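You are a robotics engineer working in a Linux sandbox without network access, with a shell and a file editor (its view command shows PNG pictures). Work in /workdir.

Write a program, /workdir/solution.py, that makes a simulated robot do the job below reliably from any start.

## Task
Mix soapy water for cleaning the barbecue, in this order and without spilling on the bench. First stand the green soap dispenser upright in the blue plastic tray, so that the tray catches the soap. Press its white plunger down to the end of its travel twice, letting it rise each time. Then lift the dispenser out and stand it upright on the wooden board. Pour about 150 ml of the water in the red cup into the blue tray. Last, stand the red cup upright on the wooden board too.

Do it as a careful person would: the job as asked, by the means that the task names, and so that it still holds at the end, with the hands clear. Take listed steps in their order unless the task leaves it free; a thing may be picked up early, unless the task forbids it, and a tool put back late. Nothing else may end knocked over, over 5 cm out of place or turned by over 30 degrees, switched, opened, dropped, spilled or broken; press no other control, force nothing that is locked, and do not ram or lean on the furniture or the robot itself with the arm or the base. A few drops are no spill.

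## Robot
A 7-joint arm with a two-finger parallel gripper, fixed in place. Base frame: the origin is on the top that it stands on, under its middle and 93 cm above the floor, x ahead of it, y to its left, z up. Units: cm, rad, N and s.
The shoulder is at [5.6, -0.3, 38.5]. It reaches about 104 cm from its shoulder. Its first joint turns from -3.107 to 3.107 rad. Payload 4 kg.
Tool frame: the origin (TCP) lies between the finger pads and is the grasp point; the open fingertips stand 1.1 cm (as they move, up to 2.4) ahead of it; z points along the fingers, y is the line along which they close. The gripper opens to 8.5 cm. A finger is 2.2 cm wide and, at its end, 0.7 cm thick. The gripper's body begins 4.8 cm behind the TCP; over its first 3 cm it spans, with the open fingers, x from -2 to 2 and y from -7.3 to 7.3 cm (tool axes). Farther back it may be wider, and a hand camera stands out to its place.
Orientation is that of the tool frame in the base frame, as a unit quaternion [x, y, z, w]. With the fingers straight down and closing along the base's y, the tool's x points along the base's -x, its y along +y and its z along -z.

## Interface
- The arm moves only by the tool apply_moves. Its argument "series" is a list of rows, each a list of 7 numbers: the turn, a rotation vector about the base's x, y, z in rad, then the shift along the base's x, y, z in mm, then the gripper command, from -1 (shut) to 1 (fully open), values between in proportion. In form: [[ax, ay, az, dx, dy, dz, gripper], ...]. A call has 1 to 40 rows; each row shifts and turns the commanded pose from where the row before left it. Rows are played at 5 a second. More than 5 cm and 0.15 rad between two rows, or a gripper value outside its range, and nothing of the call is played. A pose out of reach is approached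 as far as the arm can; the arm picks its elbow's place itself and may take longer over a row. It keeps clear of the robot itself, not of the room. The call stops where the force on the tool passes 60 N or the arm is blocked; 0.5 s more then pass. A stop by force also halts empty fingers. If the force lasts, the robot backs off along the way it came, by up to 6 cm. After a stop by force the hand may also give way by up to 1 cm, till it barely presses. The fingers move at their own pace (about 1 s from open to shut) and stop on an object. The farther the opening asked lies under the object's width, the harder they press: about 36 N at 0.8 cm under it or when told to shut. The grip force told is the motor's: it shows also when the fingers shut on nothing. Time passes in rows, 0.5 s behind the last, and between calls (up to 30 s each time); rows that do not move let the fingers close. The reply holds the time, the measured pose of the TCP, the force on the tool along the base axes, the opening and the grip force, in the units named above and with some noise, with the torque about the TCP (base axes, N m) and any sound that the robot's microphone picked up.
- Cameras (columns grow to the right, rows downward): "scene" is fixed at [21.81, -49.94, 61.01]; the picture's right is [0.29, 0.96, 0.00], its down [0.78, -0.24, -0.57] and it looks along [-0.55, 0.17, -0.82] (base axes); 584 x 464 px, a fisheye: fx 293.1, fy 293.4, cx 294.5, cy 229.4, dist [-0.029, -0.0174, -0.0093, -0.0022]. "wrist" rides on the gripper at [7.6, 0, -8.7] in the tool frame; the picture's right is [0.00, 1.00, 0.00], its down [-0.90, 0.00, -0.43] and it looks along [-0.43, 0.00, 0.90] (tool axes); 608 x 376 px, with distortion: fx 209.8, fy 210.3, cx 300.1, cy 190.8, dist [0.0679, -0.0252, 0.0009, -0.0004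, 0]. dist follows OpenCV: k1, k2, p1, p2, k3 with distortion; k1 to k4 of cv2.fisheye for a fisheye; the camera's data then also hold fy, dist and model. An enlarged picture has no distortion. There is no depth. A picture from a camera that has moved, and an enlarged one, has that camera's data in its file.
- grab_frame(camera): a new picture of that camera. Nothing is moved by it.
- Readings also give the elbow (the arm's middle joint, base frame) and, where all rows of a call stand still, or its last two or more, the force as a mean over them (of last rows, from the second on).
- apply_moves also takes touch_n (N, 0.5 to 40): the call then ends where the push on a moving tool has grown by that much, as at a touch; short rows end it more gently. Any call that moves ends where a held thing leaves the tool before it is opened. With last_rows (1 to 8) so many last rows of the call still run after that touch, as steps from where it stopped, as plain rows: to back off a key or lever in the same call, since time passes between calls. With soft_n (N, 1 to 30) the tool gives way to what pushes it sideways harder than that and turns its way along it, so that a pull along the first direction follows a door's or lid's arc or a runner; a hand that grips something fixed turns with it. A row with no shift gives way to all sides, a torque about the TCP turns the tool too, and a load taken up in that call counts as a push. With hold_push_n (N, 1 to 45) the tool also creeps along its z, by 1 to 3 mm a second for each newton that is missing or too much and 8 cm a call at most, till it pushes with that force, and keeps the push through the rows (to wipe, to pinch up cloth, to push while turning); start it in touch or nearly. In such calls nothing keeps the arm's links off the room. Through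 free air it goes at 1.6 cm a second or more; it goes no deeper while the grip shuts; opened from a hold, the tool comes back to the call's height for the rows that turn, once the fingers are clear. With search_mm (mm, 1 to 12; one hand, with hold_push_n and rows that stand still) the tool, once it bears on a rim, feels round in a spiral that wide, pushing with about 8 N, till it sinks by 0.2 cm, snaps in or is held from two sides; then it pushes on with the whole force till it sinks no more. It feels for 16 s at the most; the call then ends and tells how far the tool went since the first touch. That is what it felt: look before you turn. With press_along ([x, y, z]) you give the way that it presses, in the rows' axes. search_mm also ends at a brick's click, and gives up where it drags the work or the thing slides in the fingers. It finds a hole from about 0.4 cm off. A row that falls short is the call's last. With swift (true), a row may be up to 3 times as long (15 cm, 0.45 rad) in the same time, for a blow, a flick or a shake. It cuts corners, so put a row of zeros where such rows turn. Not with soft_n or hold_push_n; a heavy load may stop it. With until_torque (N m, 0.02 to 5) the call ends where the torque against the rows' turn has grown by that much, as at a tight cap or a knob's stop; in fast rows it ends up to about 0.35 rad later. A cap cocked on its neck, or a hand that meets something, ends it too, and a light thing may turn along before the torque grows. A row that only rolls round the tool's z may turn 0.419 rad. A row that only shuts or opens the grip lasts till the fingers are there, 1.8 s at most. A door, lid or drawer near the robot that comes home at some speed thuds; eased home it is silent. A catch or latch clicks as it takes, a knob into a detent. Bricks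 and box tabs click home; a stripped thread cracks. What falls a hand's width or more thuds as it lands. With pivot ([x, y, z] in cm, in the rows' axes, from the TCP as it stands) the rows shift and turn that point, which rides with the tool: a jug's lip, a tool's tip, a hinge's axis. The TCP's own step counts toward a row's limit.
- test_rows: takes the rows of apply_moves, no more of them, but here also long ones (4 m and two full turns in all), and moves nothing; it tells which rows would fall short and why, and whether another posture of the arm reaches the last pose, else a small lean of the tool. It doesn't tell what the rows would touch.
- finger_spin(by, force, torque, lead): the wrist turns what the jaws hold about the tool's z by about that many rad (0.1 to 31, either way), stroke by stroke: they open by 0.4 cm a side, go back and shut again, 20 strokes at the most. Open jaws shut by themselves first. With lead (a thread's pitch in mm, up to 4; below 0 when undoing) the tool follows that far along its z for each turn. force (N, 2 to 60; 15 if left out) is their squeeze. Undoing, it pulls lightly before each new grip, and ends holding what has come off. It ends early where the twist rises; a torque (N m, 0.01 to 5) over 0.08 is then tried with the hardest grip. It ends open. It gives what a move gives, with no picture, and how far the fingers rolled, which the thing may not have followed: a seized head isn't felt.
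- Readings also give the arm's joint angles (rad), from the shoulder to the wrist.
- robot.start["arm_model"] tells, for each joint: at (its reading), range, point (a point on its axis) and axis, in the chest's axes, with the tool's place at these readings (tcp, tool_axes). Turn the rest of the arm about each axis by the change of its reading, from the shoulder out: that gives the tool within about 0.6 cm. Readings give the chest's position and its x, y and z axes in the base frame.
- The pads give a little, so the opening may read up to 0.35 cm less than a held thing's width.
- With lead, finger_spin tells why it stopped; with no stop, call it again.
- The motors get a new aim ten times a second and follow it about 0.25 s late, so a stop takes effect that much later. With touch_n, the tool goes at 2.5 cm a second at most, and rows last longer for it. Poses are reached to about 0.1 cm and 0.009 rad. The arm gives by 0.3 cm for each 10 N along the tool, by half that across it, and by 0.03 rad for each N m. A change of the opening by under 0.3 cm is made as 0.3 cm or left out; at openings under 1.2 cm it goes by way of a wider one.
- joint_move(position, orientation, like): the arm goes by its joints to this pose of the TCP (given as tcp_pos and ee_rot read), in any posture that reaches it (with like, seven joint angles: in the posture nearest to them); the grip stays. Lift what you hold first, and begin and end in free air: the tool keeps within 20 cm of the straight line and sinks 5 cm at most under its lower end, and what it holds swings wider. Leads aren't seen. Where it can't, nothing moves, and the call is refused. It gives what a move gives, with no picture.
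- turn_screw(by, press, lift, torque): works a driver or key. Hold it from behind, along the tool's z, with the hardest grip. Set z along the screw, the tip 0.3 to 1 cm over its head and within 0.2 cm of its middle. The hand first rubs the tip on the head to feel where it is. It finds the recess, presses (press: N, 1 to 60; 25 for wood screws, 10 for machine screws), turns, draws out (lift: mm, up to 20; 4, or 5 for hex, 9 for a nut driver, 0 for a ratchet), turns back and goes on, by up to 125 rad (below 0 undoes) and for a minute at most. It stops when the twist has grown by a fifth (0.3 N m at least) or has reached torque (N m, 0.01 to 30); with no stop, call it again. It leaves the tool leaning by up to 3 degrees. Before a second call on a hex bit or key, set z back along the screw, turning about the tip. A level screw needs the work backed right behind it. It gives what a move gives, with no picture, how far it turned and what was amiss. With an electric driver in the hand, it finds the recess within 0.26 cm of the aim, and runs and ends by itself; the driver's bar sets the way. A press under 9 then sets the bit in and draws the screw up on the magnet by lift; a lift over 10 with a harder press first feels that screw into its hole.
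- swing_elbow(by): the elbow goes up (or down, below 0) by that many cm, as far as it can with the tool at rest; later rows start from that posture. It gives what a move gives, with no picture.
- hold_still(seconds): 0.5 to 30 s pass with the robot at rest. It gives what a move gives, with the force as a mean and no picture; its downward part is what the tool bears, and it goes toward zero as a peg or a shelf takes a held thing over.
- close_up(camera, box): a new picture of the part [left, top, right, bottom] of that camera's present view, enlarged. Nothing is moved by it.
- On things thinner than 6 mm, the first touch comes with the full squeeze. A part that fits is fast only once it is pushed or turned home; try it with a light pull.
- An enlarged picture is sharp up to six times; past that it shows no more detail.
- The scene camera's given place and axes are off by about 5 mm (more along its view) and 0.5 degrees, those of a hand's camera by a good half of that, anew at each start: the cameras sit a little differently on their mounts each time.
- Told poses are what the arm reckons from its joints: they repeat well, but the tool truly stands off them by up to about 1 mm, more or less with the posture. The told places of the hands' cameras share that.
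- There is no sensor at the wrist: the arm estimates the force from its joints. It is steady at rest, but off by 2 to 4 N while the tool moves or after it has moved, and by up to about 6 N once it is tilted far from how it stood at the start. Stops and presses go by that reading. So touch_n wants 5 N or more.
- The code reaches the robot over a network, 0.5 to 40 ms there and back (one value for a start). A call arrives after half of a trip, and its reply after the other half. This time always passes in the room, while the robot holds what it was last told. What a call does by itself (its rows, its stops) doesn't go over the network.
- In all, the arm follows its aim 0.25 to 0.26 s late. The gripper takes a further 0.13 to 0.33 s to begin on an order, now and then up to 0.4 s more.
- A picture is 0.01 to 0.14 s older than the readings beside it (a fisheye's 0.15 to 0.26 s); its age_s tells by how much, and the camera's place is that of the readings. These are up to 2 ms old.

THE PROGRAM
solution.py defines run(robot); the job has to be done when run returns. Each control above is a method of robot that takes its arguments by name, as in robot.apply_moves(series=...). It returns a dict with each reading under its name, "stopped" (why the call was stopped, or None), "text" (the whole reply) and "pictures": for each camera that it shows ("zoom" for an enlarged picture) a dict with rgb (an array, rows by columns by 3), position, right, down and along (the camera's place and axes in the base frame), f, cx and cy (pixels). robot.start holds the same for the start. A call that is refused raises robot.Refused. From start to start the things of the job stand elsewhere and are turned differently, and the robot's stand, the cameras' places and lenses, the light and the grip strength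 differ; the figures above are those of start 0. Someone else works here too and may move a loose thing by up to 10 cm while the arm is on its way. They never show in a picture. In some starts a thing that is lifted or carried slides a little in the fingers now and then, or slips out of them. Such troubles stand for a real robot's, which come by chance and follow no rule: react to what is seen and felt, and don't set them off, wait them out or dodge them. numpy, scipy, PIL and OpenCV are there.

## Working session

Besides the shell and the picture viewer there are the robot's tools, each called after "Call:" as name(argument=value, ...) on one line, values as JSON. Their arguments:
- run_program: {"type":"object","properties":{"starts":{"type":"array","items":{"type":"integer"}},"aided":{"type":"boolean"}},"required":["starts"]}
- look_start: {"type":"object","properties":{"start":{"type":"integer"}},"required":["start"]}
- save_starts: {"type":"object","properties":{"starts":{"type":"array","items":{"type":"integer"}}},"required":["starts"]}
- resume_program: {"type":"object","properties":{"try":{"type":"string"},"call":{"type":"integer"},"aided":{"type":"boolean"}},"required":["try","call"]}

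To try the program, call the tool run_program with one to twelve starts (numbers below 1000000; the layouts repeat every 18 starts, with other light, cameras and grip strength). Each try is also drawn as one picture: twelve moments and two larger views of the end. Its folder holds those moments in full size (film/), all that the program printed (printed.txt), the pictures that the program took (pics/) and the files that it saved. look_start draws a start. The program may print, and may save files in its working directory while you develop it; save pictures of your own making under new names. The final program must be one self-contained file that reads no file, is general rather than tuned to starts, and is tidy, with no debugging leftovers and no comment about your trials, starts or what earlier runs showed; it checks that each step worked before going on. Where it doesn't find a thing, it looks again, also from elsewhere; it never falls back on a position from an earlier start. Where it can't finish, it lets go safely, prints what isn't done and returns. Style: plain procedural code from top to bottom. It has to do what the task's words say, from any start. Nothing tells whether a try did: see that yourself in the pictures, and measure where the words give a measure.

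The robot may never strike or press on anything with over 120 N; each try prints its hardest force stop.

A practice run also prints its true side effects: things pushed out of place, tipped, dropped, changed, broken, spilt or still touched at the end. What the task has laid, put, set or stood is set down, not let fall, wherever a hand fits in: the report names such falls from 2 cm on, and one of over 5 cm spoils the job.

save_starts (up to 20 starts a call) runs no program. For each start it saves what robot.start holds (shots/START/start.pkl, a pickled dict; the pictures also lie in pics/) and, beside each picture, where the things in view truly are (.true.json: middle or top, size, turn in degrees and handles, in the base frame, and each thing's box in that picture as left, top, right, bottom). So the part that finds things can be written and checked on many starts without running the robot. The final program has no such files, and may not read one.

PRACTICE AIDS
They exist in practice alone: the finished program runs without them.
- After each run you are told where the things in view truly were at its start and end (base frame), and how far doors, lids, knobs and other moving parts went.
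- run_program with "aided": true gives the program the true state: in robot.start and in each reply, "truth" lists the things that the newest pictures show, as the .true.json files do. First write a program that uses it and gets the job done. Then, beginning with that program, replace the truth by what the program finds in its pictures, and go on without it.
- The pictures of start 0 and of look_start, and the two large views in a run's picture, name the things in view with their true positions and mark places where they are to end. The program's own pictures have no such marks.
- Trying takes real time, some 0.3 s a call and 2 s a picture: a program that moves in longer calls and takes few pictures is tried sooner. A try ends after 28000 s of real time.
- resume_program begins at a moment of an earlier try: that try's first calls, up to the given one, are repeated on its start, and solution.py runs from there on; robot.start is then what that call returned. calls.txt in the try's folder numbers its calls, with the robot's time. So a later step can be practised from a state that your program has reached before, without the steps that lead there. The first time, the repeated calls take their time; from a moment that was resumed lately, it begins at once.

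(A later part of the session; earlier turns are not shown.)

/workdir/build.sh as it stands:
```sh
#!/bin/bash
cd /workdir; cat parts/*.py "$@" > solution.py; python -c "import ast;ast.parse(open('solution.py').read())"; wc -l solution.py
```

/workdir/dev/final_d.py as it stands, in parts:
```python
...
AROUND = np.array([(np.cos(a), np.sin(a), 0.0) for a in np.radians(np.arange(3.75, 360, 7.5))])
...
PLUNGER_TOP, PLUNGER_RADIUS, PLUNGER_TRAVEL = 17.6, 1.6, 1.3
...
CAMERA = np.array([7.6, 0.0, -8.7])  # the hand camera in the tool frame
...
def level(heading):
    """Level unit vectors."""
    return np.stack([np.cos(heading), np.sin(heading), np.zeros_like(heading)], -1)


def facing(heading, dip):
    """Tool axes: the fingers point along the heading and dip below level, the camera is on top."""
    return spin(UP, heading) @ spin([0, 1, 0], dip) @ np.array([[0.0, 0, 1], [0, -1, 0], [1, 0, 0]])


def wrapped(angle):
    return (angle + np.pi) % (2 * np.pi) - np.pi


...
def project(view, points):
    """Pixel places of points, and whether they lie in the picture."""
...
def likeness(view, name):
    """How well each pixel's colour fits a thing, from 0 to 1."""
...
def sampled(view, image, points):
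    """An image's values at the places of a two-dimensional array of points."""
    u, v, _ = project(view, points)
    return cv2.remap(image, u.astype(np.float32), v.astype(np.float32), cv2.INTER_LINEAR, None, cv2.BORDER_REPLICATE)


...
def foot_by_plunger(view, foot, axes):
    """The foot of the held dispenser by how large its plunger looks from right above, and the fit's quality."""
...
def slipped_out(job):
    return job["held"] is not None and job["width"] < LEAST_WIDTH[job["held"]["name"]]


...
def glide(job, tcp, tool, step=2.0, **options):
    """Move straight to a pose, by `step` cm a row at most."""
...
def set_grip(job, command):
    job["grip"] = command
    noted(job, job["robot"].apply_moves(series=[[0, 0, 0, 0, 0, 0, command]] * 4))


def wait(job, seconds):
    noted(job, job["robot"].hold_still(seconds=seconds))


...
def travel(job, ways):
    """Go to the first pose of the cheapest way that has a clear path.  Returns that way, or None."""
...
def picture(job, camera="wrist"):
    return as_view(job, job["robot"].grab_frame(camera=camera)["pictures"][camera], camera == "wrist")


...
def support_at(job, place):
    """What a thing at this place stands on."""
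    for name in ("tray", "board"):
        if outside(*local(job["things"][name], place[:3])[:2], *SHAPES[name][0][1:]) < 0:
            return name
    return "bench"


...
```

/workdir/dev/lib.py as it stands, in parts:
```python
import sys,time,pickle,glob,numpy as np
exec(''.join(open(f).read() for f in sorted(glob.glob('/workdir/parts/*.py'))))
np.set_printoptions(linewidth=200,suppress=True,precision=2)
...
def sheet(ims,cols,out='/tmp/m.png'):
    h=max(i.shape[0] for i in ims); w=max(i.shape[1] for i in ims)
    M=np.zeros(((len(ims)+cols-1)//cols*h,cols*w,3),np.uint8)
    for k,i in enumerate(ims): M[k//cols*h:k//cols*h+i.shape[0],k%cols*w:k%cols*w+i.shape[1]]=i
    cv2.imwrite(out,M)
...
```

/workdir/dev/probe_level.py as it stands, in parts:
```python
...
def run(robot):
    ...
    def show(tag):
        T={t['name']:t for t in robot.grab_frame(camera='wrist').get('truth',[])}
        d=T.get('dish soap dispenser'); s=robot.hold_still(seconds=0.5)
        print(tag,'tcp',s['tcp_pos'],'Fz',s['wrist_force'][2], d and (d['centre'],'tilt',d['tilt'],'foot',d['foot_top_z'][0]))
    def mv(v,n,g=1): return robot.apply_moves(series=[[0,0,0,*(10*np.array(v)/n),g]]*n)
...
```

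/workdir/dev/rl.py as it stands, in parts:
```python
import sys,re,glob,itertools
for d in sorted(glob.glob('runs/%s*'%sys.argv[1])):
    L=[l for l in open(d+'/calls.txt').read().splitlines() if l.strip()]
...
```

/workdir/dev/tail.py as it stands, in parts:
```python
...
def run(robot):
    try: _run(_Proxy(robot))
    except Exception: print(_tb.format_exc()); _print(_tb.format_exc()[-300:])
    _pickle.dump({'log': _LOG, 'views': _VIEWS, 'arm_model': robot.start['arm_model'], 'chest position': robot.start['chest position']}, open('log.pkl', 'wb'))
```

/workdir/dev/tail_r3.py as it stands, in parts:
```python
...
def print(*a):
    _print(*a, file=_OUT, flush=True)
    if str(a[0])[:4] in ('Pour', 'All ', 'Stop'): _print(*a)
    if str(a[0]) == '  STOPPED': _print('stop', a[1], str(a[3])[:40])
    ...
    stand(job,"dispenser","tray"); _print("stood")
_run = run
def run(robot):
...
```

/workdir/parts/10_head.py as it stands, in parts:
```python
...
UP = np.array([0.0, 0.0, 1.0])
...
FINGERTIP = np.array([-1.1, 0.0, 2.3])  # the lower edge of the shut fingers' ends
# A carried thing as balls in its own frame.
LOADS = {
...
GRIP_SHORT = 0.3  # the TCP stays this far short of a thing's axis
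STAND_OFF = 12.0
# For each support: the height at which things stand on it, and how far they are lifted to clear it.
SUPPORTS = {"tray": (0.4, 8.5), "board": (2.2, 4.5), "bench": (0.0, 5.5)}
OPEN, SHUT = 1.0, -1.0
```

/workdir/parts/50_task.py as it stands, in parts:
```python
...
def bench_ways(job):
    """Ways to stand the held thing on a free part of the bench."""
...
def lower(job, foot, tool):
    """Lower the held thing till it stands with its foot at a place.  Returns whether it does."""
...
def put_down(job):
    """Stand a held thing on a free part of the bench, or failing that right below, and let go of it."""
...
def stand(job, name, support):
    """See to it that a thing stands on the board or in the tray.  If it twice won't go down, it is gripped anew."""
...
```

View /workdir/dev/sheet.png

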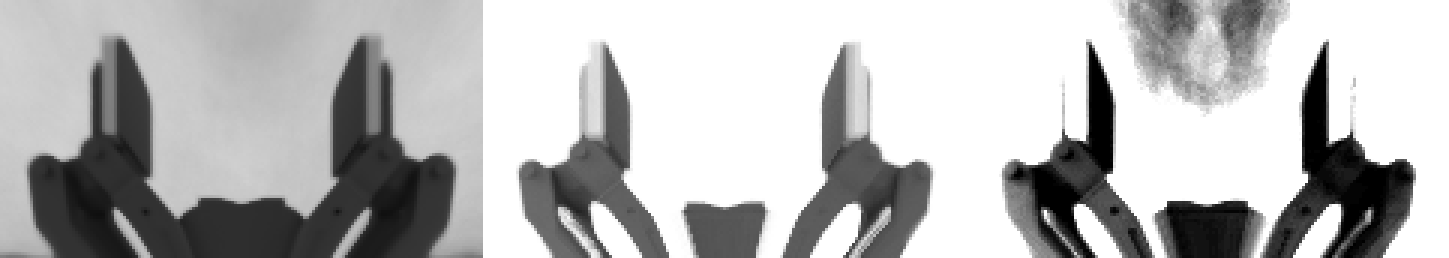

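```bash
cd /workdir && cat > dev/hang2.py <<'EOF'
import sys,glob,pickle,json,numpy as np,cv2
sys.path.insert(0,'/workdir/dev')
from final_d import *
K=pickle.load(open('dev/hang.pkl','rb'))
segs=[(3.65,-0.6,3.65,-3.6),(4.2,-3.9,2.9,-5.6),(0.9,-5.6,0,-5.6)]
H=np.vstack([np.linspace((1.5,s*a,b),(1.5,s*c,d),8) for s in(-1,1) for a,b,c,d in segs])
ix=np.round((H[:,1]+8)*10).astype(int); iz=np.round((1.5-H[:,2])*10).astype(int)
res=[]
for r,n,s,l in K:
    v=l[iz,ix]/255; d=-np.log(v+0.05)/2
    res.append((np.median(d)-np.sort(d)[1], np.sort(v)[-2]-np.median(v), np.sort(v)[-2], r,n,np.argsort(v)[-2]))
for k in (0,1,2):
    print(k,[('%.2f'%x[k],x[3],x[4],int(x[5])) for x in sorted(res,key=lambda x:-x[k])[:6]])
# positives
def load(f):
    j=json.load(open(f[:-4]+'.json')); v={k:(np.array(x) if isinstance(x,list) else x) for k,x in j.items()}
    v['rgb']=cv2.imread(f)[...,::-1].copy(); v['maps']={}
    z=0.9*v['along']-0.43*v['down']; x=-0.43*v['along']-0.9*v['down']
    t=np.column_stack([x/np.linalg.norm(x),v['right'],z/np.linalg.norm(z)]); v['tool']=t; v['tcp']=v['position']-t@CAMERA
    return v
fs=sorted(glob.glob('runs/048_start1073/pics/*wrist.png'))[-4:]+['runs/046_start1073/pics/059_wrist.png']+sorted(glob.glob('runs/050_start1073/pics/*wrist.png'))[-4:]
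for f in fs:
    v=load(f); l=sampled(v,cv2.GaussianBlur(v['rgb'].max(-1).astype(np.float32)/255,(0,0),.6),(v['tcp']+H@v['tool'].T)[None])[0]; d=-np.log(l+0.05)/2
    print(f[5:], '%.2f %.2f %.2f'%(np.median(d)-np.sort(d)[1],np.sort(l)[-2]-np.median(l),np.sort(l)[-2]), (l>np.median(l)+0.3).sum())
for v in pickle.load(open('runs/029_start324/log.pkl','rb'))['views']:
    if 115<v['n']<124:
        w=v['view']; l=sampled(w,w['rgb'].max(-1).astype(np.float32)/255,(w['tcp']+H@w['tool'].T)[None])[0]; d=-np.log(l+0.05)/2
        print(324,v['n'],'%.2f %.2f %.2f'%(np.median(d)-np.sort(d)[1],np.sort(l)[-2]-np.median(l),np.sort(l)[-2]), (l>np.median(l)+0.3).sum())
EOF
OMP_NUM_THREADS=1 python dev/hang2.py
```

```text
0 [('0.29', '030_start363', 122, 0), ('0.28', '032_start438', 47, 0), ('0.28', '042_start1051', 45, 4), ('0.27', '030_start367', 214, 0), ('0.27', '032_start445', 103, 1), ('0.27', '030_start369', 28, 46)]
1 [('0.20', '032_start438', 47, 0), ('0.17', '032_start438', 45, 0), ('0.16', '037_start481', 58, 25), ('0.16', '045_start1060', 130, 25), ('0.16', '045_start1060', 103, 25), ('0.15', '031_start413', 30, 1)]
2 [('0.44', '045_start1060', 134, 11), ('0.44', '045_start1060', 100, 25), ('0.44', '045_start1060', 130, 25), ('0.44', '045_start1060', 74, 25), ('0.43', '045_start1060', 98, 25), ('0.42', '030_start361', 77, 13)]
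048_start1073/pics/051_wrist.png 0.68 0.70 0.90 14
048_start1073/pics/053_wrist.png 0.63 0.72 0.95 14
048_start1073/pics/057_wrist.png 0.62 0.58 0.77 14
048_start1073/pics/060_wrist.png 0.61 0.55 0.73 14
046_start1073/pics/059_wrist.png 0.58 0.54 0.74 21
050_start1073/pics/058_wrist.png 0.67 0.77 0.99 7
050_start1073/pics/062_wrist.png 0.65 0.76 1.00 11
050_start1073/pics/065_wrist.png 0.70 0.79 1.00 12
050_start1073/pics/069_wrist.png 0.65 0.61 0.79 10
324 120 0.08 0.04 0.23 0
```

```bash
cd /workdir && cat >> dev/hang2.py <<'EOF'
ims=[]
for v in pickle.load(open('runs/029_start324/log.pkl','rb'))['views']:
    if 108<v['n']<130 and v['view']['rgb'].shape[0]==376:
        w=v['view']; im=w['rgb'][...,::-1].copy(); u,vv,_=project(w,w['tcp']+H@w['tool'].T)
        for a,b in zip(u,vv): cv2.circle(im,(int(a),int(b)),2,(0,0,255),-1)
        cv2.putText(im,'%d w%.1f'%(v['n'],v['width']),(5,20),0,0.7,(0,0,255),2); ims.append(im)
ims=ims[:4]
while len(ims)<4: ims.append(0*ims[0])
cv2.imwrite('dev/sheet.png',np.vstack([np.hstack(ims[i:i+2]) for i in (0,2)]))
EOF
OMP_NUM_THREADS=1 python dev/hang2.py >/dev/null; grep -n -A12 "STOPPED 115" runs/029_start324/debug.txt | cut -c1-200
```

```text
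50:  STOPPED 115 apply_moves stopped in row 9: the held thing left the tool; the commanded pose is now the measured one clock: 190.5 | tcp_pos: [28.88, -12.14, 16.46] | ee_rot: [0.697, 0.492, 0.428, -
51-[115 190.5s] lower [] -> False tcp [ 28.88 -12.14  16.46] w 6.64 q [-1.25  0.99 -0.02  1.98  2.51 -1.22 -0.12] 0.0s
52-[117 194.4s] let_go [] -> None tcp [ 25.19 -22.23  21.83] w 8.52 q [-1.33  0.94  0.06  1.7   2.63 -1.56 -0.21] 0.0s
53-[117 194.4s] take ['dispenser'] -> False tcp [ 25.19 -22.23  21.83] w 8.52 q [-1.33  0.94  0.06  1.7   2.63 -1.56 -0.21] 1.5s
54-[119 198.1s] travel [] -> {'cost': 1.31} tcp [ 17.63 -25.22  27.38] w 8.52 q [-1.01  0.64  0.88  1.96  2.47 -1.56 -0.01] 0.1s
55-  REFUSED 128 joint_move it found no way there; nothing moved
56-  REFUSED 129 joint_move it found no way there; nothing moved
57-  REFUSED 130 joint_move it found no way there; nothing moved
58-[136 222.1s] travel [] -> {'cost': 1.77} tcp [26.12 -9.99 41.35] w 8.48 q [ 0.32 -0.41  0.45  2.12  0.26  1.24 -0.48] 0.5s
59-[141 229.2s] travel [] -> {'cost': 3.74} tcp [24.69  0.36 39.13] w 8.48 q [ 0.09 -0.26 -0.46  2.19  0.33  1.28 -1.86] 0.1s
60-   toppled [31.93  6.9   5.56] [ 0.81 -0.52  0.28] q0.12 2.7s
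61-[147 236.9s] travel [] -> {'cost': 1.52} tcp [ 16.59 -20.24  44.73] w 8.48 q [ 0.32 -0.49  0.43  2.12  0.63  1.54 -1.73] 0.1s
62-[150 240.2s] travel [] -> {'cost': 1.56} tcp [20.14  2.84 47.05] w 8.48 q [ 0.41 -0.34 -0.04  1.93  0.13  1.66 -2.19] 0.1s
```

View /workdir/dev/sheet.png

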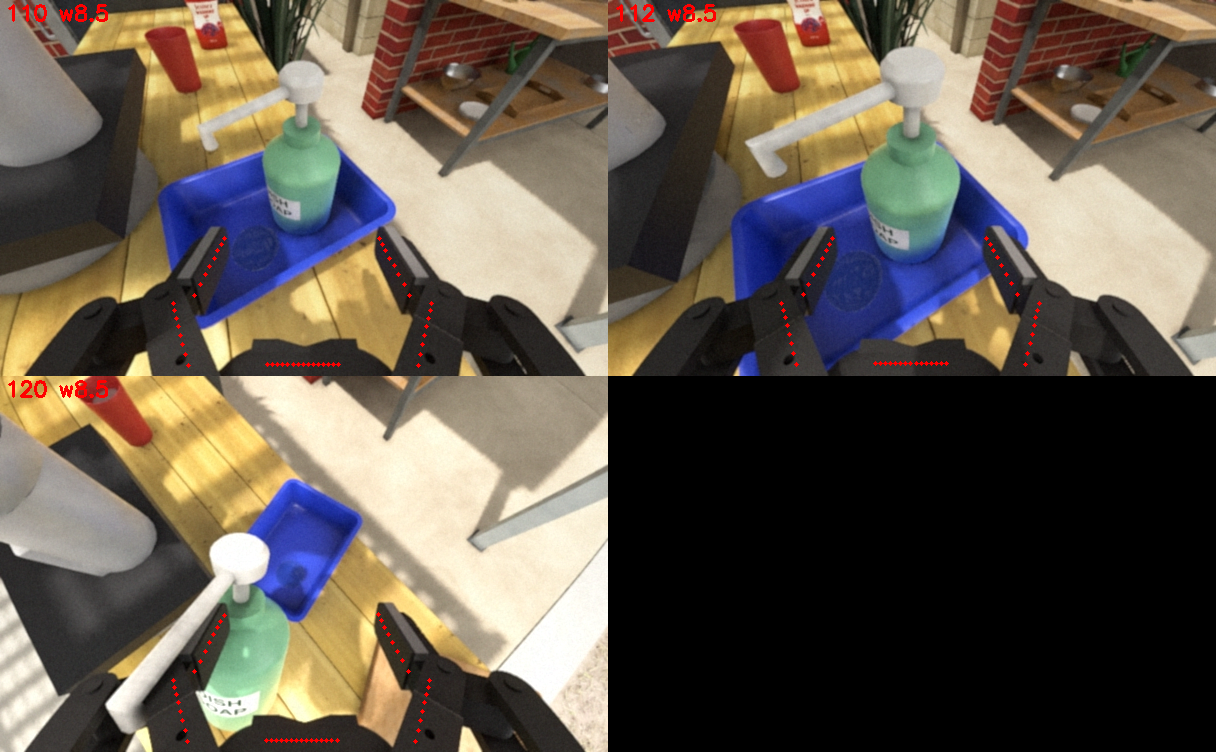

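```bash
cd /workdir && sed -i 's/^segs=.*/segs=[(3.65,-0.6,3.65,-3.6),(3.7,-4.1,6.5,-4.6),(3.7,-4.1,2.9,-5.6),(0.9,-5.6,0,-5.6)]/' dev/hang2.py && OMP_NUM_THREADS=1 python dev/hang2.py; grep -n "^PAD\|^FINGERTIP" parts/*.py; grep -n "def let_go" -A14 parts/*.py | head -20; diff <(cat parts/*.py) dev/final_d.py && echo same
```

```text
0 [('0.29', '030_start363', 122, 0), ('0.28', '032_start445', 103, 1), ('0.28', '032_start438', 47, 0), ('0.28', '030_start369', 28, 62), ('0.28', '030_start369', 68, 31), ('0.27', '030_start367', 27, 32)]
1 [('0.21', '030_start361', 77, 15), ('0.20', '030_start361', 79, 15), ('0.20', '032_start438', 47, 0), ('0.18', '045_start1060', 30, 50), ('0.17', '030_start379', 86, 15), ('0.16', '032_start438', 45, 0)]
2 [('0.49', '030_start361', 77, 15), ('0.49', '030_start361', 79, 15), ('0.45', '045_start1060', 30, 50), ('0.44', '045_start1060', 100, 33), ('0.44', '045_start1060', 130, 33), ('0.44', '045_start1060', 74, 33)]
048_start1073/pics/051_wrist.png 0.69 0.73 0.92 16
048_start1073/pics/053_wrist.png 0.68 0.74 0.95 14
048_start1073/pics/057_wrist.png 0.65 0.59 0.77 14
048_start1073/pics/060_wrist.png 0.64 0.57 0.73 14
046_start1073/pics/059_wrist.png 0.56 0.50 0.70 23
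050_start1073/pics/058_wrist.png 0.68 0.78 0.99 10
050_start1073/pics/062_wrist.png 0.68 0.78 1.00 15
050_start1073/pics/065_wrist.png 0.72 0.80 1.00 13
050_start1073/pics/069_wrist.png 0.66 0.62 0.79 10
324 120 0.74 0.80 0.98 3
parts/10_head.py:55:PAD = ([-0.98, 0.98], [4.25, 5.03], [-2.5, 1.04])  # an open finger's end, as bounds in x, y and z
parts/10_head.py:56:FINGERTIP = np.array([-1.1, 0.0, 2.3])  # the lower edge of the shut fingers' ends
parts/50_task.py:100:def let_go(job, distance=STAND_OFF):
parts/50_task.py-101-    """Open the fingers, note where the held thing is left and draw back from it."""
parts/50_task.py-102-    held, job["held"] = job["held"], None
parts/50_task.py-103-    if held:
parts/50_task.py-104-        heading = np.arctan2(job["tool"][1, 2], job["tool"][0, 2])
parts/50_task.py-105-        place = np.append(job["tcp"] + job["tool"] @ held["foot"], heading + held["turn"])
parts/50_task.py-106-        place[2] = SUPPORTS[support_at(job, place)][0]
parts/50_task.py-107-        job["things"][held["name"]] = place
parts/50_task.py-108-    set_grip(job, OPEN)
parts/50_task.py-109-    glide(job, job["tcp"] - distance * job["tool"][:, 2], job["tool"], 1.5)
parts/50_task.py-110-
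parts/50_task.py-111-
parts/50_task.py-112-def close_in(job, name, way):
parts/50_task.py-113-    """From the stand-off, look at a thing, close in on it and grip it.  Returns whether it is in the fingers."""
parts/50_task.py-114-    for step in (1, 3):
same
```

```bash
cd /workdir && python - <<'EOF'
p='parts/10_head.py'; s=open(p).read()
old='''FINGERTIP = np.array([-1.1, 0.0, 2.3])  # the lower edge of the shut fingers' ends
'''
new=old+'''# Points on the dark pads, knuckles and palm of the open hand, as its camera sees them.
HAND_BACK = np.vstack([np.linspace((1.5, side * y, z), (1.5, side * last_y, last_z), 8) for side in (-1, 1)
                       for y, z, last_y, last_z in [(3.65, -0.6, 3.65, -3.6), (3.7, -4.1, 6.5, -4.6),
                                                    (3.7, -4.1, 2.9, -5.6), (0.9, -5.6, 0.0, -5.6)]])
'''
assert old in s; s=s.replace(old,new)
old='''STAND_OFF = 12.0
'''
new=old+'''HANG_DEPTH, HANG_HEIGHT = 3.0, 13.1  # a dispenser caught on the hand is free with its foot so far back and down
'''
assert old in s; s=s.replace(old,new); open(p,'w').write(s)
p='parts/50_task.py'; s=open(p).read()
old='''def let_go(job, distance=STAND_OFF):
    """Open the fingers, note where the held thing is left and draw back from it."""
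    held, job["held"] = job["held"], None
'''
new='''def hangs_on_hand(job):
    """Whether the dispenser's white head or spout lies over the open hand."""
    view = picture(job)
    dark = np.sort(sampled(view, likeness(view, "dark"), job["tcp"] + HAND_BACK[None] @ job["tool"].T)[0])
    return np.median(dark) - dark[1] > 0.42


def let_go(job, distance=STAND_OFF):
    """Open the fingers, note where the held thing is left and draw back from it.

    If the dispenser has slipped and is caught on the hand, it is taken down till it stands on the bench.
    """
    slipped, held, job["held"] = slipped_out(job), job["held"], None
'''
assert old in s; s=s.replace(old,new)
old='''    glide(job, job["tcp"] - distance * job["tool"][:, 2], job["tool"], 1.5)
'''
new=old+'''    if slipped and held["name"] == "dispenser" and held["upright"] and hangs_on_hand(job):
        del job["things"]["dispenser"]
        job["held"] = dict(held, foot=[0, 0, -HANG_DEPTH] - HANG_HEIGHT * held["axes"][:, 2])
        way = travel(job, bench_ways(job))
        if way is not None:
            glide(job, way["tcp"][1], way["tool"][1], 0.3, touch_n=12)
        let_go(job)
'''
assert s.count(old)==1; s=s.replace(old,new); open(p,'w').write(s)
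t=open('dev/tail.py').read()
hook='''
_carry=carry; _N=[0]
def _truth(tag):
    job=_JOB['job']; picture(job); T=_TRUTH['dish soap dispenser']
    _print(tag,'tcp %.1f'%job['tcp'][2],'tilt',T['tilt'],'foot',T['foot_top_z'][0],end='; ')
def carry(job,support,next_ways):
    _N[0]+=1
    if _N[0]>1: _truth('regripped'); put_down(job); raise KeyboardInterrupt
    held=job['held']; tool=job['tool']; d=held['dip']; h=level(np.arctan2(tool[1,2],tool[0,2]))
    _print('dip %.0f turn %.0f'%(np.degrees(d),np.degrees(wrapped(held['turn']))),end='; ')
    lower(job,(job['tcp']+tool@held['foot'])*[1,1,0],tool); set_grip(job,OPEN)
    glide(job,np.append(job['tcp'][:2],15.7-1.6*np.cos(d)-4*np.sin(d)),tool,0.6)
    glide(job,job['tcp']+(0.8+4.5*np.cos(d)-2.2*np.sin(d))*h,tool,0.25)
    glide(job,job['tcp']+1.0*UP,tool,0.25); _truth('caught')
    job['width']=6.6; let_go(job,8.0); wait(job,1.0); _truth('after')
_hangs=hangs_on_hand
def hangs_on_hand(job):
    r=_hangs(job); _truth('hangs=%s'%r); return r
'''
t=t.replace('#EXTRA',hook).replace("    except Exception: print(_tb","    except KeyboardInterrupt: pass\n    except Exception: print(_tb")
open('dev/tail_hang.py','w').write(t)
EOF
./build.sh dev/tail_hang.py
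```

```text
1616 solution.py
```

Call:
run_program(starts=[551,546,549,554,556,557], aided=true)

```text
start 551: the program ran to its end; ended at 192 s after 123 calls; force stops 0; side effects: soap bottle tipped; soap bottle was dropped, not set down; picture: runs/051_start551/film.png
truly, at the start (base frame, cm): dish soap dispenser middle [23.1, -19.7, 6.6], turned 83.0 degrees; blue plastic tray middle [52.3, -19.0, 2.8], turned 167.0 degrees; dish soap pump middle [24.3, -19.9, 16.5], slid to -0.0 (shut 0.0, open 1.3); wooden board middle [73.5, -58.2, 1.1], turned -108.0 degrees; plastic cup middle [37.2, 6.4, 5.0], turned 88.0 degrees
truly, at the end (base frame, cm): dish soap dispenser middle [34.4, -3.2, 3.8], turned 34.0 degrees; blue plastic tray middle [52.3, -19.0, 2.8], turned 167.0 degrees; dish soap pump middle [40.9, -10.7, 3.2], slid to -0.0 (shut 0.0, open 1.3); wooden board middle [73.5, -58.2, 1.1], turned -108.0 degrees; plastic cup middle [37.2, 6.4, 5.0], turned 88.0 degrees; washing-up liquid middle [18.7, 25.7, 11.3], turned 45.0 degrees
truly, parts that move: dish soap pump slides from 0 (shut) to 13 (open) mm: -0 at the start, -0 to -0 on the way, -0 at the end
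dip 33 turn -58; caught tcp 13.1 tilt 5 foot 0.3; hangs=True tcp 17.5 tilt 10 foot 4.4; after tcp 18.8 tilt 9 foot 5.8; Stopped: did not find the dispenser. Not done: stand the dispenser in the tray; press its plunger twice; stand the dispenser on the board; pour the water into the tray; stand the cup on the board.

start 546: the program ran to its end; ended at 352 s after 218 calls; force stops 0; side effects: soap bottle tipped; soap bottle was dropped, not set down; dish soap dispenser was let fall 21 cm into its place; picture: runs/051_start546/film.png
truly, at the start (base frame, cm): dish soap dispenser middle [5.7, -24.3, 6.6], turned -68.0 degrees; blue plastic tray middle [8.9, -42.6, 2.8], turned 11.0 degrees; dish soap pump middle [4.6, -24.8, 16.5], slid to -0.0 (shut 0.0, open 1.3); wooden board middle [11.0, -84.4, 1.1], turned -150.0 degrees; plastic cup middle [33.7, 1.1, 5.0], turned -74.0 degrees
truly, at the end (base frame, cm): dish soap dispenser middle [12.1, -46.1, 4.9], turned 55.0 degrees; blue plastic tray middle [9.3, -44.0, 2.8], turned 2.0 degrees; dish soap pump middle [20.5, -51.5, 5.3], slid to -0.0 (shut 0.0, open 1.3); wooden board middle [11.0, -84.4, 1.1], turned -150.0 degrees; plastic cup middle [33.7, 1.1, 5.0], turned -74.0 degrees
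truly, parts that move: dish soap pump slides from 0 (shut) to 13 (open) mm: -0 at the start, -0 to -0 on the way, -0 at the end
dip 27 turn 12; caught tcp 13.4 tilt 8 foot 0.1; hangs=False tcp 16.9 tilt 8 foot 3.7; after tcp 16.9 tilt 5 foot 3.9; Stopped: could not set the toppled dispenser upright. Not done: stand the dispenser in the tray; press its plunger twice; stand the dispenser on the board; pour the water into the tray; stand the cup on the board.

start 549: the program ran to its end; ended at 211 s after 136 calls; force stops 0; side effects: soap bottle tipped; soap bottle on the floor; spilled 4 ml or g; soap bottle was dropped, not set down; picture: runs/051_start549/film.png
truly, at the start (base frame, cm): dish soap dispenser middle [0.6, 33.3, 6.6], turned 52.0 degrees; blue plastic tray middle [28.0, 19.1, 2.8], turned -100.0 degrees; dish soap pump middle [1.6, 32.5, 16.5], slid to -0.0 (shut 0.0, open 1.3); wooden board middle [21.2, -37.8, 1.1], turned 70.0 degrees; plastic cup middle [14.9, 49.5, 5.0], turned 111.0 degrees
truly, at the end (base frame, cm): dish soap dispenser middle [140.8, -5.1, -89.2], turned 88.0 degrees; blue plastic tray middle [26.4, 18.7, 2.8], turned -100.0 degrees; dish soap pump middle [150.6, -6.7, -89.8], slid to -0.0 (shut 0.0, open 1.3); wooden board middle [21.2, -37.8, 1.1], turned 70.0 degrees; plastic cup middle [14.9, 49.5, 5.0], turned 111.0 degrees
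truly, parts that move: dish soap pump slides from 0 (shut) to 13 (open) mm: -0 at the start, -0 to -0 on the way, -0 at the end
dip 42 turn 82; caught tcp 12.8 tilt 9 foot 0.4; hangs=True tcp 18.0 tilt 8 foot 5.7; after tcp 19.2 tilt 10 foot 6.7; Stopped: did not find the dispenser. Not done: stand the dispenser in the tray; press its plunger twice; stand the dispenser on the board; pour the water into the tray; stand the cup on the board.

start 554: the program ran to its end; ended at 246 s after 156 calls; force stops 0; side effects: none; picture: runs/051_start554/film.png
truly, at the start (base frame, cm): dish soap dispenser middle [20.2, 34.2, 6.6], turned -167.0 degrees; blue plastic tray middle [28.9, 13.7, 2.8], turned -175.0 degrees; dish soap pump middle [19.9, 35.4, 16.5], slid to -0.0 (shut 0.0, open 1.3); wooden board middle [3.2, -36.3, 1.1], turned 111.0 degrees; plastic cup middle [18.5, 45.7, 5.0], turned 62.0 degrees
truly, at the end (base frame, cm): dish soap dispenser middle [-0.3, 49.2, 6.6], turned -145.0 degrees; blue plastic tray middle [28.9, 13.7, 2.8], turned -175.0 degrees; dish soap pump middle [-1.1, 50.2, 16.5], slid to -0.0 (shut 0.0, open 1.3); wooden board middle [3.2, -36.3, 1.1], turned 111.0 degrees; plastic cup middle [18.5, 45.7, 5.0], turned 62.0 degrees; washing-up liquid middle [25.0, 65.2, 11.3], turned 0.0 degrees
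truly, parts that move: dish soap pump slides from 0 (shut) to 13 (open) mm: -0 at the start, -0 to 1.8 on the way, -0 at the end
dip 33 turn 94; caught tcp 13.1 tilt 7 foot 0.4; hangs=True tcp 17.4 tilt 5 foot 4.8; after tcp 18.0 tilt 6 foot 5.4; regripped tcp 13.6 tilt 0 foot 5.4;

start 556: the program ran to its end; ended at 275 s after 174 calls; force stops 0; side effects: none; picture: runs/051_start556/film.png
truly, at the start (base frame, cm): dish soap dispenser middle [46.2, -18.0, 6.6], turned -17.0 degrees; blue plastic tray middle [49.8, -41.8, 2.8], turned 126.0 degrees; dish soap pump middle [45.8, -19.2, 16.5], slid to -0.0 (shut 0.0, open 1.3); wooden board middle [76.9, -69.3, 1.1], turned 161.0 degrees; plastic cup middle [25.7, -21.3, 5.0], turned -45.0 degrees
truly, at the end (base frame, cm): dish soap dispenser middle [51.7, -13.8, 6.6], turned -166.0 degrees; blue plastic tray middle [49.8, -41.8, 2.8], turned 126.0 degrees; dish soap pump middle [51.4, -12.6, 16.5], slid to -0.0 (shut 0.0, open 1.3); wooden board middle [76.9, -69.3, 1.1], turned 161.0 degrees; plastic cup middle [25.7, -21.3, 5.0], turned -45.0 degrees; washing-up liquid middle [23.3, 12.0, 11.3], turned 45.0 degrees
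truly, parts that move: dish soap pump slides from 0 (shut) to 13 (open) mm: -0 at the start, -0 to -0 on the way, -0 at the end
dip 42 turn -26; caught tcp 12.8 tilt 9 foot 0.3; hangs=False tcp 18.1 tilt 9 foot 5.6; after tcp 18.1 tilt 4 foot 6.0; regripped tcp 13.1 tilt 0 foot 5.5;

start 557: the program ran to its end; ended at 164 s after 106 calls; force stops 0; side effects: soap bottle tipped; soap bottle was dropped, not set down; picture: runs/051_start557/film.png
truly, at the start (base frame, cm): dish soap dispenser middle [90.1, 2.2, 6.6], turned 119.0 degrees; blue plastic tray middle [55.3, 10.4, 2.8], turned -179.0 degrees; dish soap pump middle [91.2, 2.8, 16.5], slid to -0.0 (shut 0.0, open 1.3); wooden board middle [27.8, -10.5, 1.1], turned -80.0 degrees; plastic cup middle [95.5, -13.7, 5.0], turned 130.0 degrees
truly, at the end (base frame, cm): dish soap dispenser middle [87.0, -26.0, 3.7], turned -4.0 degrees; blue plastic tray middle [55.3, 10.4, 2.8], turned -179.0 degrees; dish soap pump middle [85.7, -35.8, 2.5], slid to -0.0 (shut 0.0, open 1.3); wooden board middle [27.8, -10.5, 1.1], turned -80.0 degrees; plastic cup middle [95.5, -13.7, 5.0], turned 130.0 degrees
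truly, parts that move: dish soap pump slides from 0 (shut) to 13 (open) mm: -0 at the start, -0 to 0.2 on the way, -0 at the end
dip 27 turn 28; caught tcp 13.2 tilt 8 foot -0.2; hangs=False tcp 16.9 tilt 7 foot 3.5; after tcp 16.9 tilt 5 foot 3.7; Stopped: did not find the dispenser. Not done: stand the dispenser in the tray; press its plunger twice; stand the dispenser on the board; pour the water into the tray; stand the cup on the board.
```

```bash
cd /workdir && cat > dev/hang3.py <<'EOF'
import sys,glob,pickle,numpy as np,cv2
sys.path.insert(0,'/workdir/dev')
exec(''.join(open(f).read() for f in sorted(glob.glob('/workdir/parts/*.py'))))
ims=[]
for d in sorted(glob.glob('runs/%s*'%sys.argv[1])):
    D=pickle.load(open(d+'/log.pkl','rb'))
    V=[v for v in D['views'] if v['view']['rgb'].shape[0]==376 and v['truth'].get('dish soap dispenser',{}).get('foot_top_z',[0])[0]>3 and v['width']>8.3]
    if not V: continue
    v=V[0]; w=v['view']; im=w['rgb'][...,::-1].copy(); u,vv,_=project(w,w['tcp']+HAND_BACK@w['tool'].T)
    for a,b in zip(u,vv): cv2.circle(im,(int(a),int(b)),1,(0,0,255),-1)
    T=v['truth']; c=np.array(T['dish soap dispenser']['centre']); p=np.array(T['dish soap pump']['centre'])
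    print(d[5:],v['n'],'body',((c-w['tcp'])@w['tool']).round(1),'pump',((p-w['tcp'])@w['tool']).round(1))
    im=im[150:,100:500]; cv2.putText(im,d[-3:],(5,20),0,0.7,(0,0,255),2); ims.append(im)
    for n,name,k,r in D['log']:
        if v['n']<n<v['n']+14 and name=='apply_moves': print('   ',n,r['tcp_pos'],r['wrist_force'],(r['stopped'] or '')[:50],[ (t['tilt'],t['foot_top_z'][0]) for t in r.get('truth',[]) if t['name']=='dish soap dispenser'])
while len(ims)%3: ims.append(0*ims[0])
cv2.imwrite('dev/sheet.png',np.vstack([np.hstack(ims[i:i+3]) for i in range(0,len(ims),3)]))
EOF
OMP_NUM_THREADS=1 python dev/hang3.py 051
```

```text
051_start546 68 body [-7.4 -0.1 -1. ] pump [ 2.4 -0.3 -3. ]
051_start549 60 body [-6.1 -0.   1. ] pump [ 2.4 -1.3 -4.1]
    64 [-1.16, 29.14, 11.19] [0.1, -2.6, -3.1]  [(0, 0.0)]
    65 [-1.17, 29.14, 11.19] [-0.2, -2.5, -3.5]  [(0, 0.0)]
    66 [3.27, 36.8, 19.14] [-0.6, -0.3, -8.5]  [(17, 6.5)]
051_start551 52 body [-7.   0.1 -0.4] pump [ 2.3  1.  -3.5]
    58 [34.09, -3.69, 12.31] [0.8, 0.0, 3.7] stopped in row 19: the force on the tool changed b [(16, -0.5)]
    59 [34.12, -3.64, 12.33] [1.1, -0.2, 3.3]  [(16, -0.5)]
    60 [34.06, -13.61, 18.84] [1.3, 0.4, -2.6]  [(12, 5.6)]
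051_start554 62 body [-6.7 -0.4  0. ] pump [ 2.1 -1.5 -4.3]
    66 [23.14, 29.9, 11.76] [0.1, 0.7, 7.8]  [(4, 0.0)]
    67 [23.17, 29.88, 11.77] [0.2, 0.6, 7.4]  [(4, 0.0)]
    68 [14.6, 34.7, 18.01] [3.3, 1.0, -4.7]  [(17, 5.0)]
051_start556 52 body [-6.  -0.2  0.9] pump [ 3.   0.5 -3.3]
051_start557 41 body [-7.4  0.1 -0.9] pump [ 2.3 -0.5 -3. ]
```

View /workdir/dev/sheet.png

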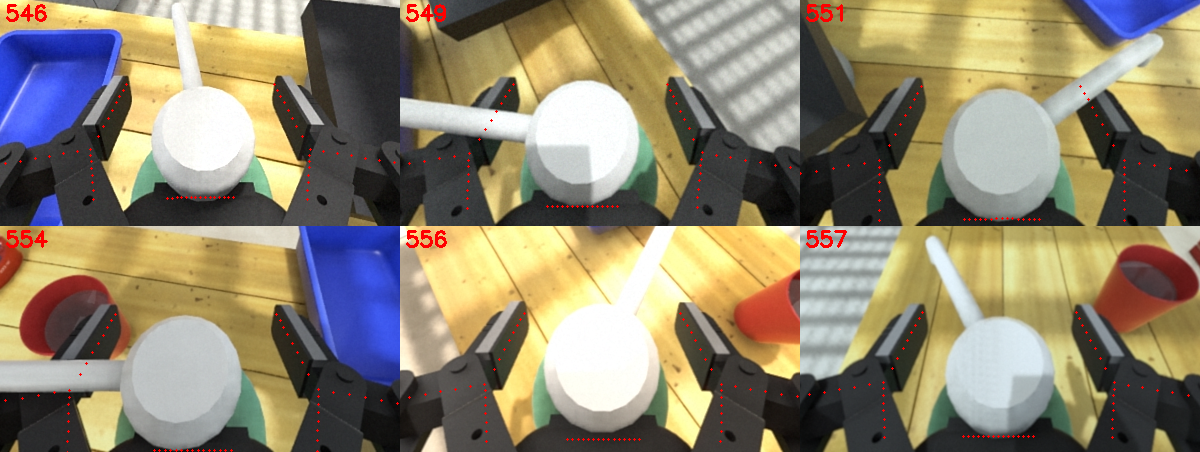

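```bash
cd /workdir && cat > dev/hang4.py <<'EOF'
import sys,glob,pickle,numpy as np,cv2,json
exec(''.join(open(f).read() for f in sorted(glob.glob('/workdir/parts/*.py'))))
HEAD=np.array([2.4,0,-4.45])
def score(w):
    w=dict(w,maps={})
    out=[]
    for d in (0.55,):
        axes=w['tool']@facing(0.0,d).T
        out.append(foot_by_plunger(w, w['tcp']+w['tool']@HEAD-(PLUNGER_TOP-0.5)*axes[:,2], axes)[1])
    ring=w['tcp']+(HEAD+1.0*AROUND@facing(0.0,0.55))@w['tool'].T
    out.append(sampled(w,likeness(w,'white'),ring[None]).mean())
    side=w['tcp']+np.linspace((1.5,-3,-4.7),(1.5,3,-4.7),40)@w['tool'].T
    g=sampled(w,likeness(w,'dispenser'),side[None])[0]
    out+= [g.mean(), g.max()]
    return np.array(out)
pos=[];neg=[]
for f in sorted(glob.glob('runs/0[3-5]*/log.pkl')):
    try: V=pickle.load(open(f,'rb'))['views']
    except Exception: continue
    for v in V:
        w=v['view']
        if w['rgb'].shape[:2]!=(376,608) or v['width']<8.4 or not v['shift'].any(): continue
        T=v['truth'].get('dish soap pump')
        near=T and f[5:8]>='051' and np.linalg.norm(np.array(T['centre'])-w['tcp']-w['tool']@HEAD)<2.5
        (pos if near else neg).append((score(w),f[5:-8],v['n']))
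print(len(pos),len(neg))
for s in pos: print('pos',s[0].round(2),*s[1:])
for k,key in enumerate((lambda s:s[0],lambda s:min(s[1],s[3]))):
    for s in sorted(neg,key=lambda s:-key(s[0]))[:7]: print('neg',k,s[0].round(2),*s[1:])
EOF
OMP_NUM_THREADS=1 python dev/hang4.py
```

```text
40 1222
pos [0.89 1.   0.16 1.  ] 051_start546 65
pos [0.85 1.   0.13 1.  ] 051_start546 68
pos [0.86 1.   0.15 1.  ] 051_start546 69
pos [0.88 1.   0.17 1.  ] 051_start546 71
pos [0.81 1.   0.   0.  ] 051_start546 75
pos [0.76 1.   0.04 1.  ] 051_start546 78
pos [0.88 1.   0.12 1.  ] 051_start549 57
pos [0.89 1.   0.16 1.  ] 051_start549 60
pos [0.89 1.   0.16 1.  ] 051_start549 61
pos [0.89 1.   0.15 1.  ] 051_start549 68
pos [0.71 1.   0.   0.  ] 051_start549 70
pos [0.66 1.   0.   0.  ] 051_start549 74
pos [0.87 1.   0.1  1.  ] 051_start551 49
pos [0.93 1.   0.13 1.  ] 051_start551 52
pos [0.93 1.   0.13 1.  ] 051_start551 53
pos [0.93 1.   0.13 1.  ] 051_start551 62
pos [0.61 1.   0.   0.  ] 051_start551 65
pos [0.94 1.   0.13 1.  ] 051_start551 70
pos [0.52 0.89 0.   0.  ] 051_start551 78
pos [0.51 0.9  0.   0.  ] 051_start551 80
pos [0.33 0.74 0.   0.  ] 051_start551 83
pos [0.51 0.9  0.   0.  ] 051_start551 86
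pos [0.85 1.   0.1  1.  ] 051_start554 59
pos [0.92 1.   0.13 1.  ] 051_start554 62
pos [0.92 1.   0.13 1.  ] 051_start554 63
pos [0.94 1.   0.13 1.  ] 051_start554 70
pos [0.6 1.  0.  0. ] 051_start554 72
pos [0.61 1.   0.   0.  ] 051_start554 74
pos [0.88 1.   0.14 1.  ] 051_start556 49
pos [0.77 0.99 0.16 1.  ] 051_start556 52
pos [0.84 0.98 0.15 1.  ] 051_start556 53
pos [0.84 1.   0.08 1.  ] 051_start556 55
pos [0.92 1.   0.1  1.  ] 051_start557 38
pos [0.92 1.   0.13 1.  ] 051_start557 41
pos [0.92 1.   0.13 1.  ] 051_start557 42
pos [0.93 1.   0.14 1.  ] 051_start557 44
pos [0.74 1.   0.04 0.79] 051_start557 47
pos [0.88 1.   0.15 1.  ] 051_start557 52
pos [0.78 1.   0.15 1.  ] 051_start557 61
pos [0.79 1.   0.14 1.  ] 051_start557 63
neg 0 [0.49 0.74 0.   0.  ] 051_start546 115
neg 0 [0.46 0.87 0.01 0.16] 030_start369 216
neg 0 [0.46 0.85 0.   0.  ] 030_start369 220
neg 0 [0.45 1.   0.   0.  ] 031_start407 29
neg 0 [0.45 1.   0.   0.  ] 030_start378 65
neg 0 [0.44 0.96 0.   0.  ] 032_start456 87
neg 0 [0.44 0.99 0.   0.  ] 045_start522 277
neg 1 [0.3  0.65 0.01 0.57] 045_start1060 103
neg 1 [0.28 0.5  0.01 0.23] 032_start437 72
neg 1 [0.27 0.21 0.07 0.99] 051_start551 123
neg 1 [0.31 0.63 0.01 0.21] 045_start1060 105
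neg 1 [0.46 0.87 0.01 0.16] 030_start369 216
neg 1 [0.31 0.6  0.01 0.14] 040_start1051 207
neg 1 [0.2  0.42 0.02 0.13] 045_start511 188
```

```bash
cd /workdir && python - <<'EOF'
import re
p='parts/10_head.py'; s=open(p).read()
a=s.index('# Points on the dark pads'); b=s.index('# A carried thing as balls')
s=s[:a]+'''# Points on the open hand's dark pads and knuckles, as its camera sees them.
KNUCKLES = np.vstack([np.linspace((1.5, side * 3.7, -4.1), (1.5, side * y, z), 8)
                      for side in (-1, 1) for y, z in [(3.65, -0.6), (6.5, -4.6), (2.9, -5.6)]])
ON_THE_PALM = np.array([2.4, 0.0, -4.45])  # the plunger's middle when it is caught on the edge of the palm
'''+s[b:]
s=re.sub(r'HANG_DEPTH, HANG_HEIGHT.*\n','',s); open(p,'w').write(s)
p='parts/50_task.py'; s=open(p).read()
a=s.index('def hangs_on_hand'); b=s.index('def close_in')
s=s[:a]+'''def unhook(job, held):
    """If the dispenser hangs on the open hand by its plunger or spout, stand it on the bench and get out from under."""
    view, tool = picture(job), job["tool"]
    foot = ON_THE_PALM - (PLUNGER_TOP - 0.5) * held["axes"][:, 2]
    _, on_palm = foot_by_plunger(view, job["tcp"] + tool @ foot, tool @ held["axes"])
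    dark = np.sort(sampled(view, likeness(view, "dark"), job["tcp"] + KNUCKLES[None] @ tool.T)[0])
    if on_palm < 0.62 and np.median(dark) - dark[1] < 0.42:
        return
    job["held"] = dict(held, foot=foot)
    place = job["things"].pop("dispenser")
    way = travel(job, bench_ways(job))
    if way is not None:
        place[:3], tool = way["foot"], way["tool"][1]
        back = -level(np.arctan2(tool[1, 2], tool[0, 2]))
        # It hangs askew, and rocks toward the hand as it comes to stand.
        for away, down in ((0.0, 0.0), (2.5, 1.6), (7.0, 1.6), (12.0, -2.0)):
            glide(job, way["tcp"][1] + away * back - down * UP, tool, 0.3, touch_n=12)
    job["held"], job["things"]["dispenser"] = None, place


def let_go(job, distance=STAND_OFF):
    """Open the fingers, note where the held thing is left and draw back from it."""
    slipped, held, job["held"] = slipped_out(job), job["held"], None
    if held:
        heading = np.arctan2(job["tool"][1, 2], job["tool"][0, 2])
        place = np.append(job["tcp"] + job["tool"] @ held["foot"], heading + held["turn"])
        place[2] = SUPPORTS[support_at(job, place)][0]
        job["things"][held["name"]] = place
    set_grip(job, OPEN)
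    glide(job, job["tcp"] - distance * job["tool"][:, 2], job["tool"], 1.5)
    if slipped and held["name"] == "dispenser" and held["upright"]:
        unhook(job, held)


'''+s[b:]
open(p,'w').write(s)
t=open('dev/tail_hang.py').read()
a=t.index('_hangs=hangs_on_hand'); b=t.index('_run = run')
t=t[:a]+'''_bw=bench_ways
def bench_ways(job):
    if _N[0]==1: _truth('HANGS')
    return _bw(job)
_su=set_upright
def set_upright(job):
    if _TRUTH['dish soap dispenser']['foot_top_z'][0]>1: raise KeyboardInterrupt
    _su(job)
'''+t[b:]
open('dev/tail_hang.py','w').write(t)
import numpy as np
for d in np.radians([17,22,27,33,42,48]): print(round(17.1-(2.4*np.cos(d)+4.45*np.sin(d)),2),end=' ')
EOF
./build.sh dev/tail_hang.py; sed -i 's/^segs=.*/segs=[(3.7,-4.1,3.65,-0.6),(3.7,-4.1,6.5,-4.6),(3.7,-4.1,2.9,-5.6)]/' dev/hang2.py; OMP_NUM_THREADS=1 python dev/hang2.py | sed -n '1p;$p'
```

```text
13.5 13.21 12.94 12.66 12.34 12.19 1624 solution.py
0 [('0.28', '030_start363', 122, 7), ('0.27', '040_start1051', 99, 47), ('0.27', '030_start367', 88, 47), ('0.27', '032_start445', 103, 6), ('0.27', '030_start361', 77, 15), ('0.26', '030_start367', 27, 31)]
324 120 0.73 0.79 0.98 3
```

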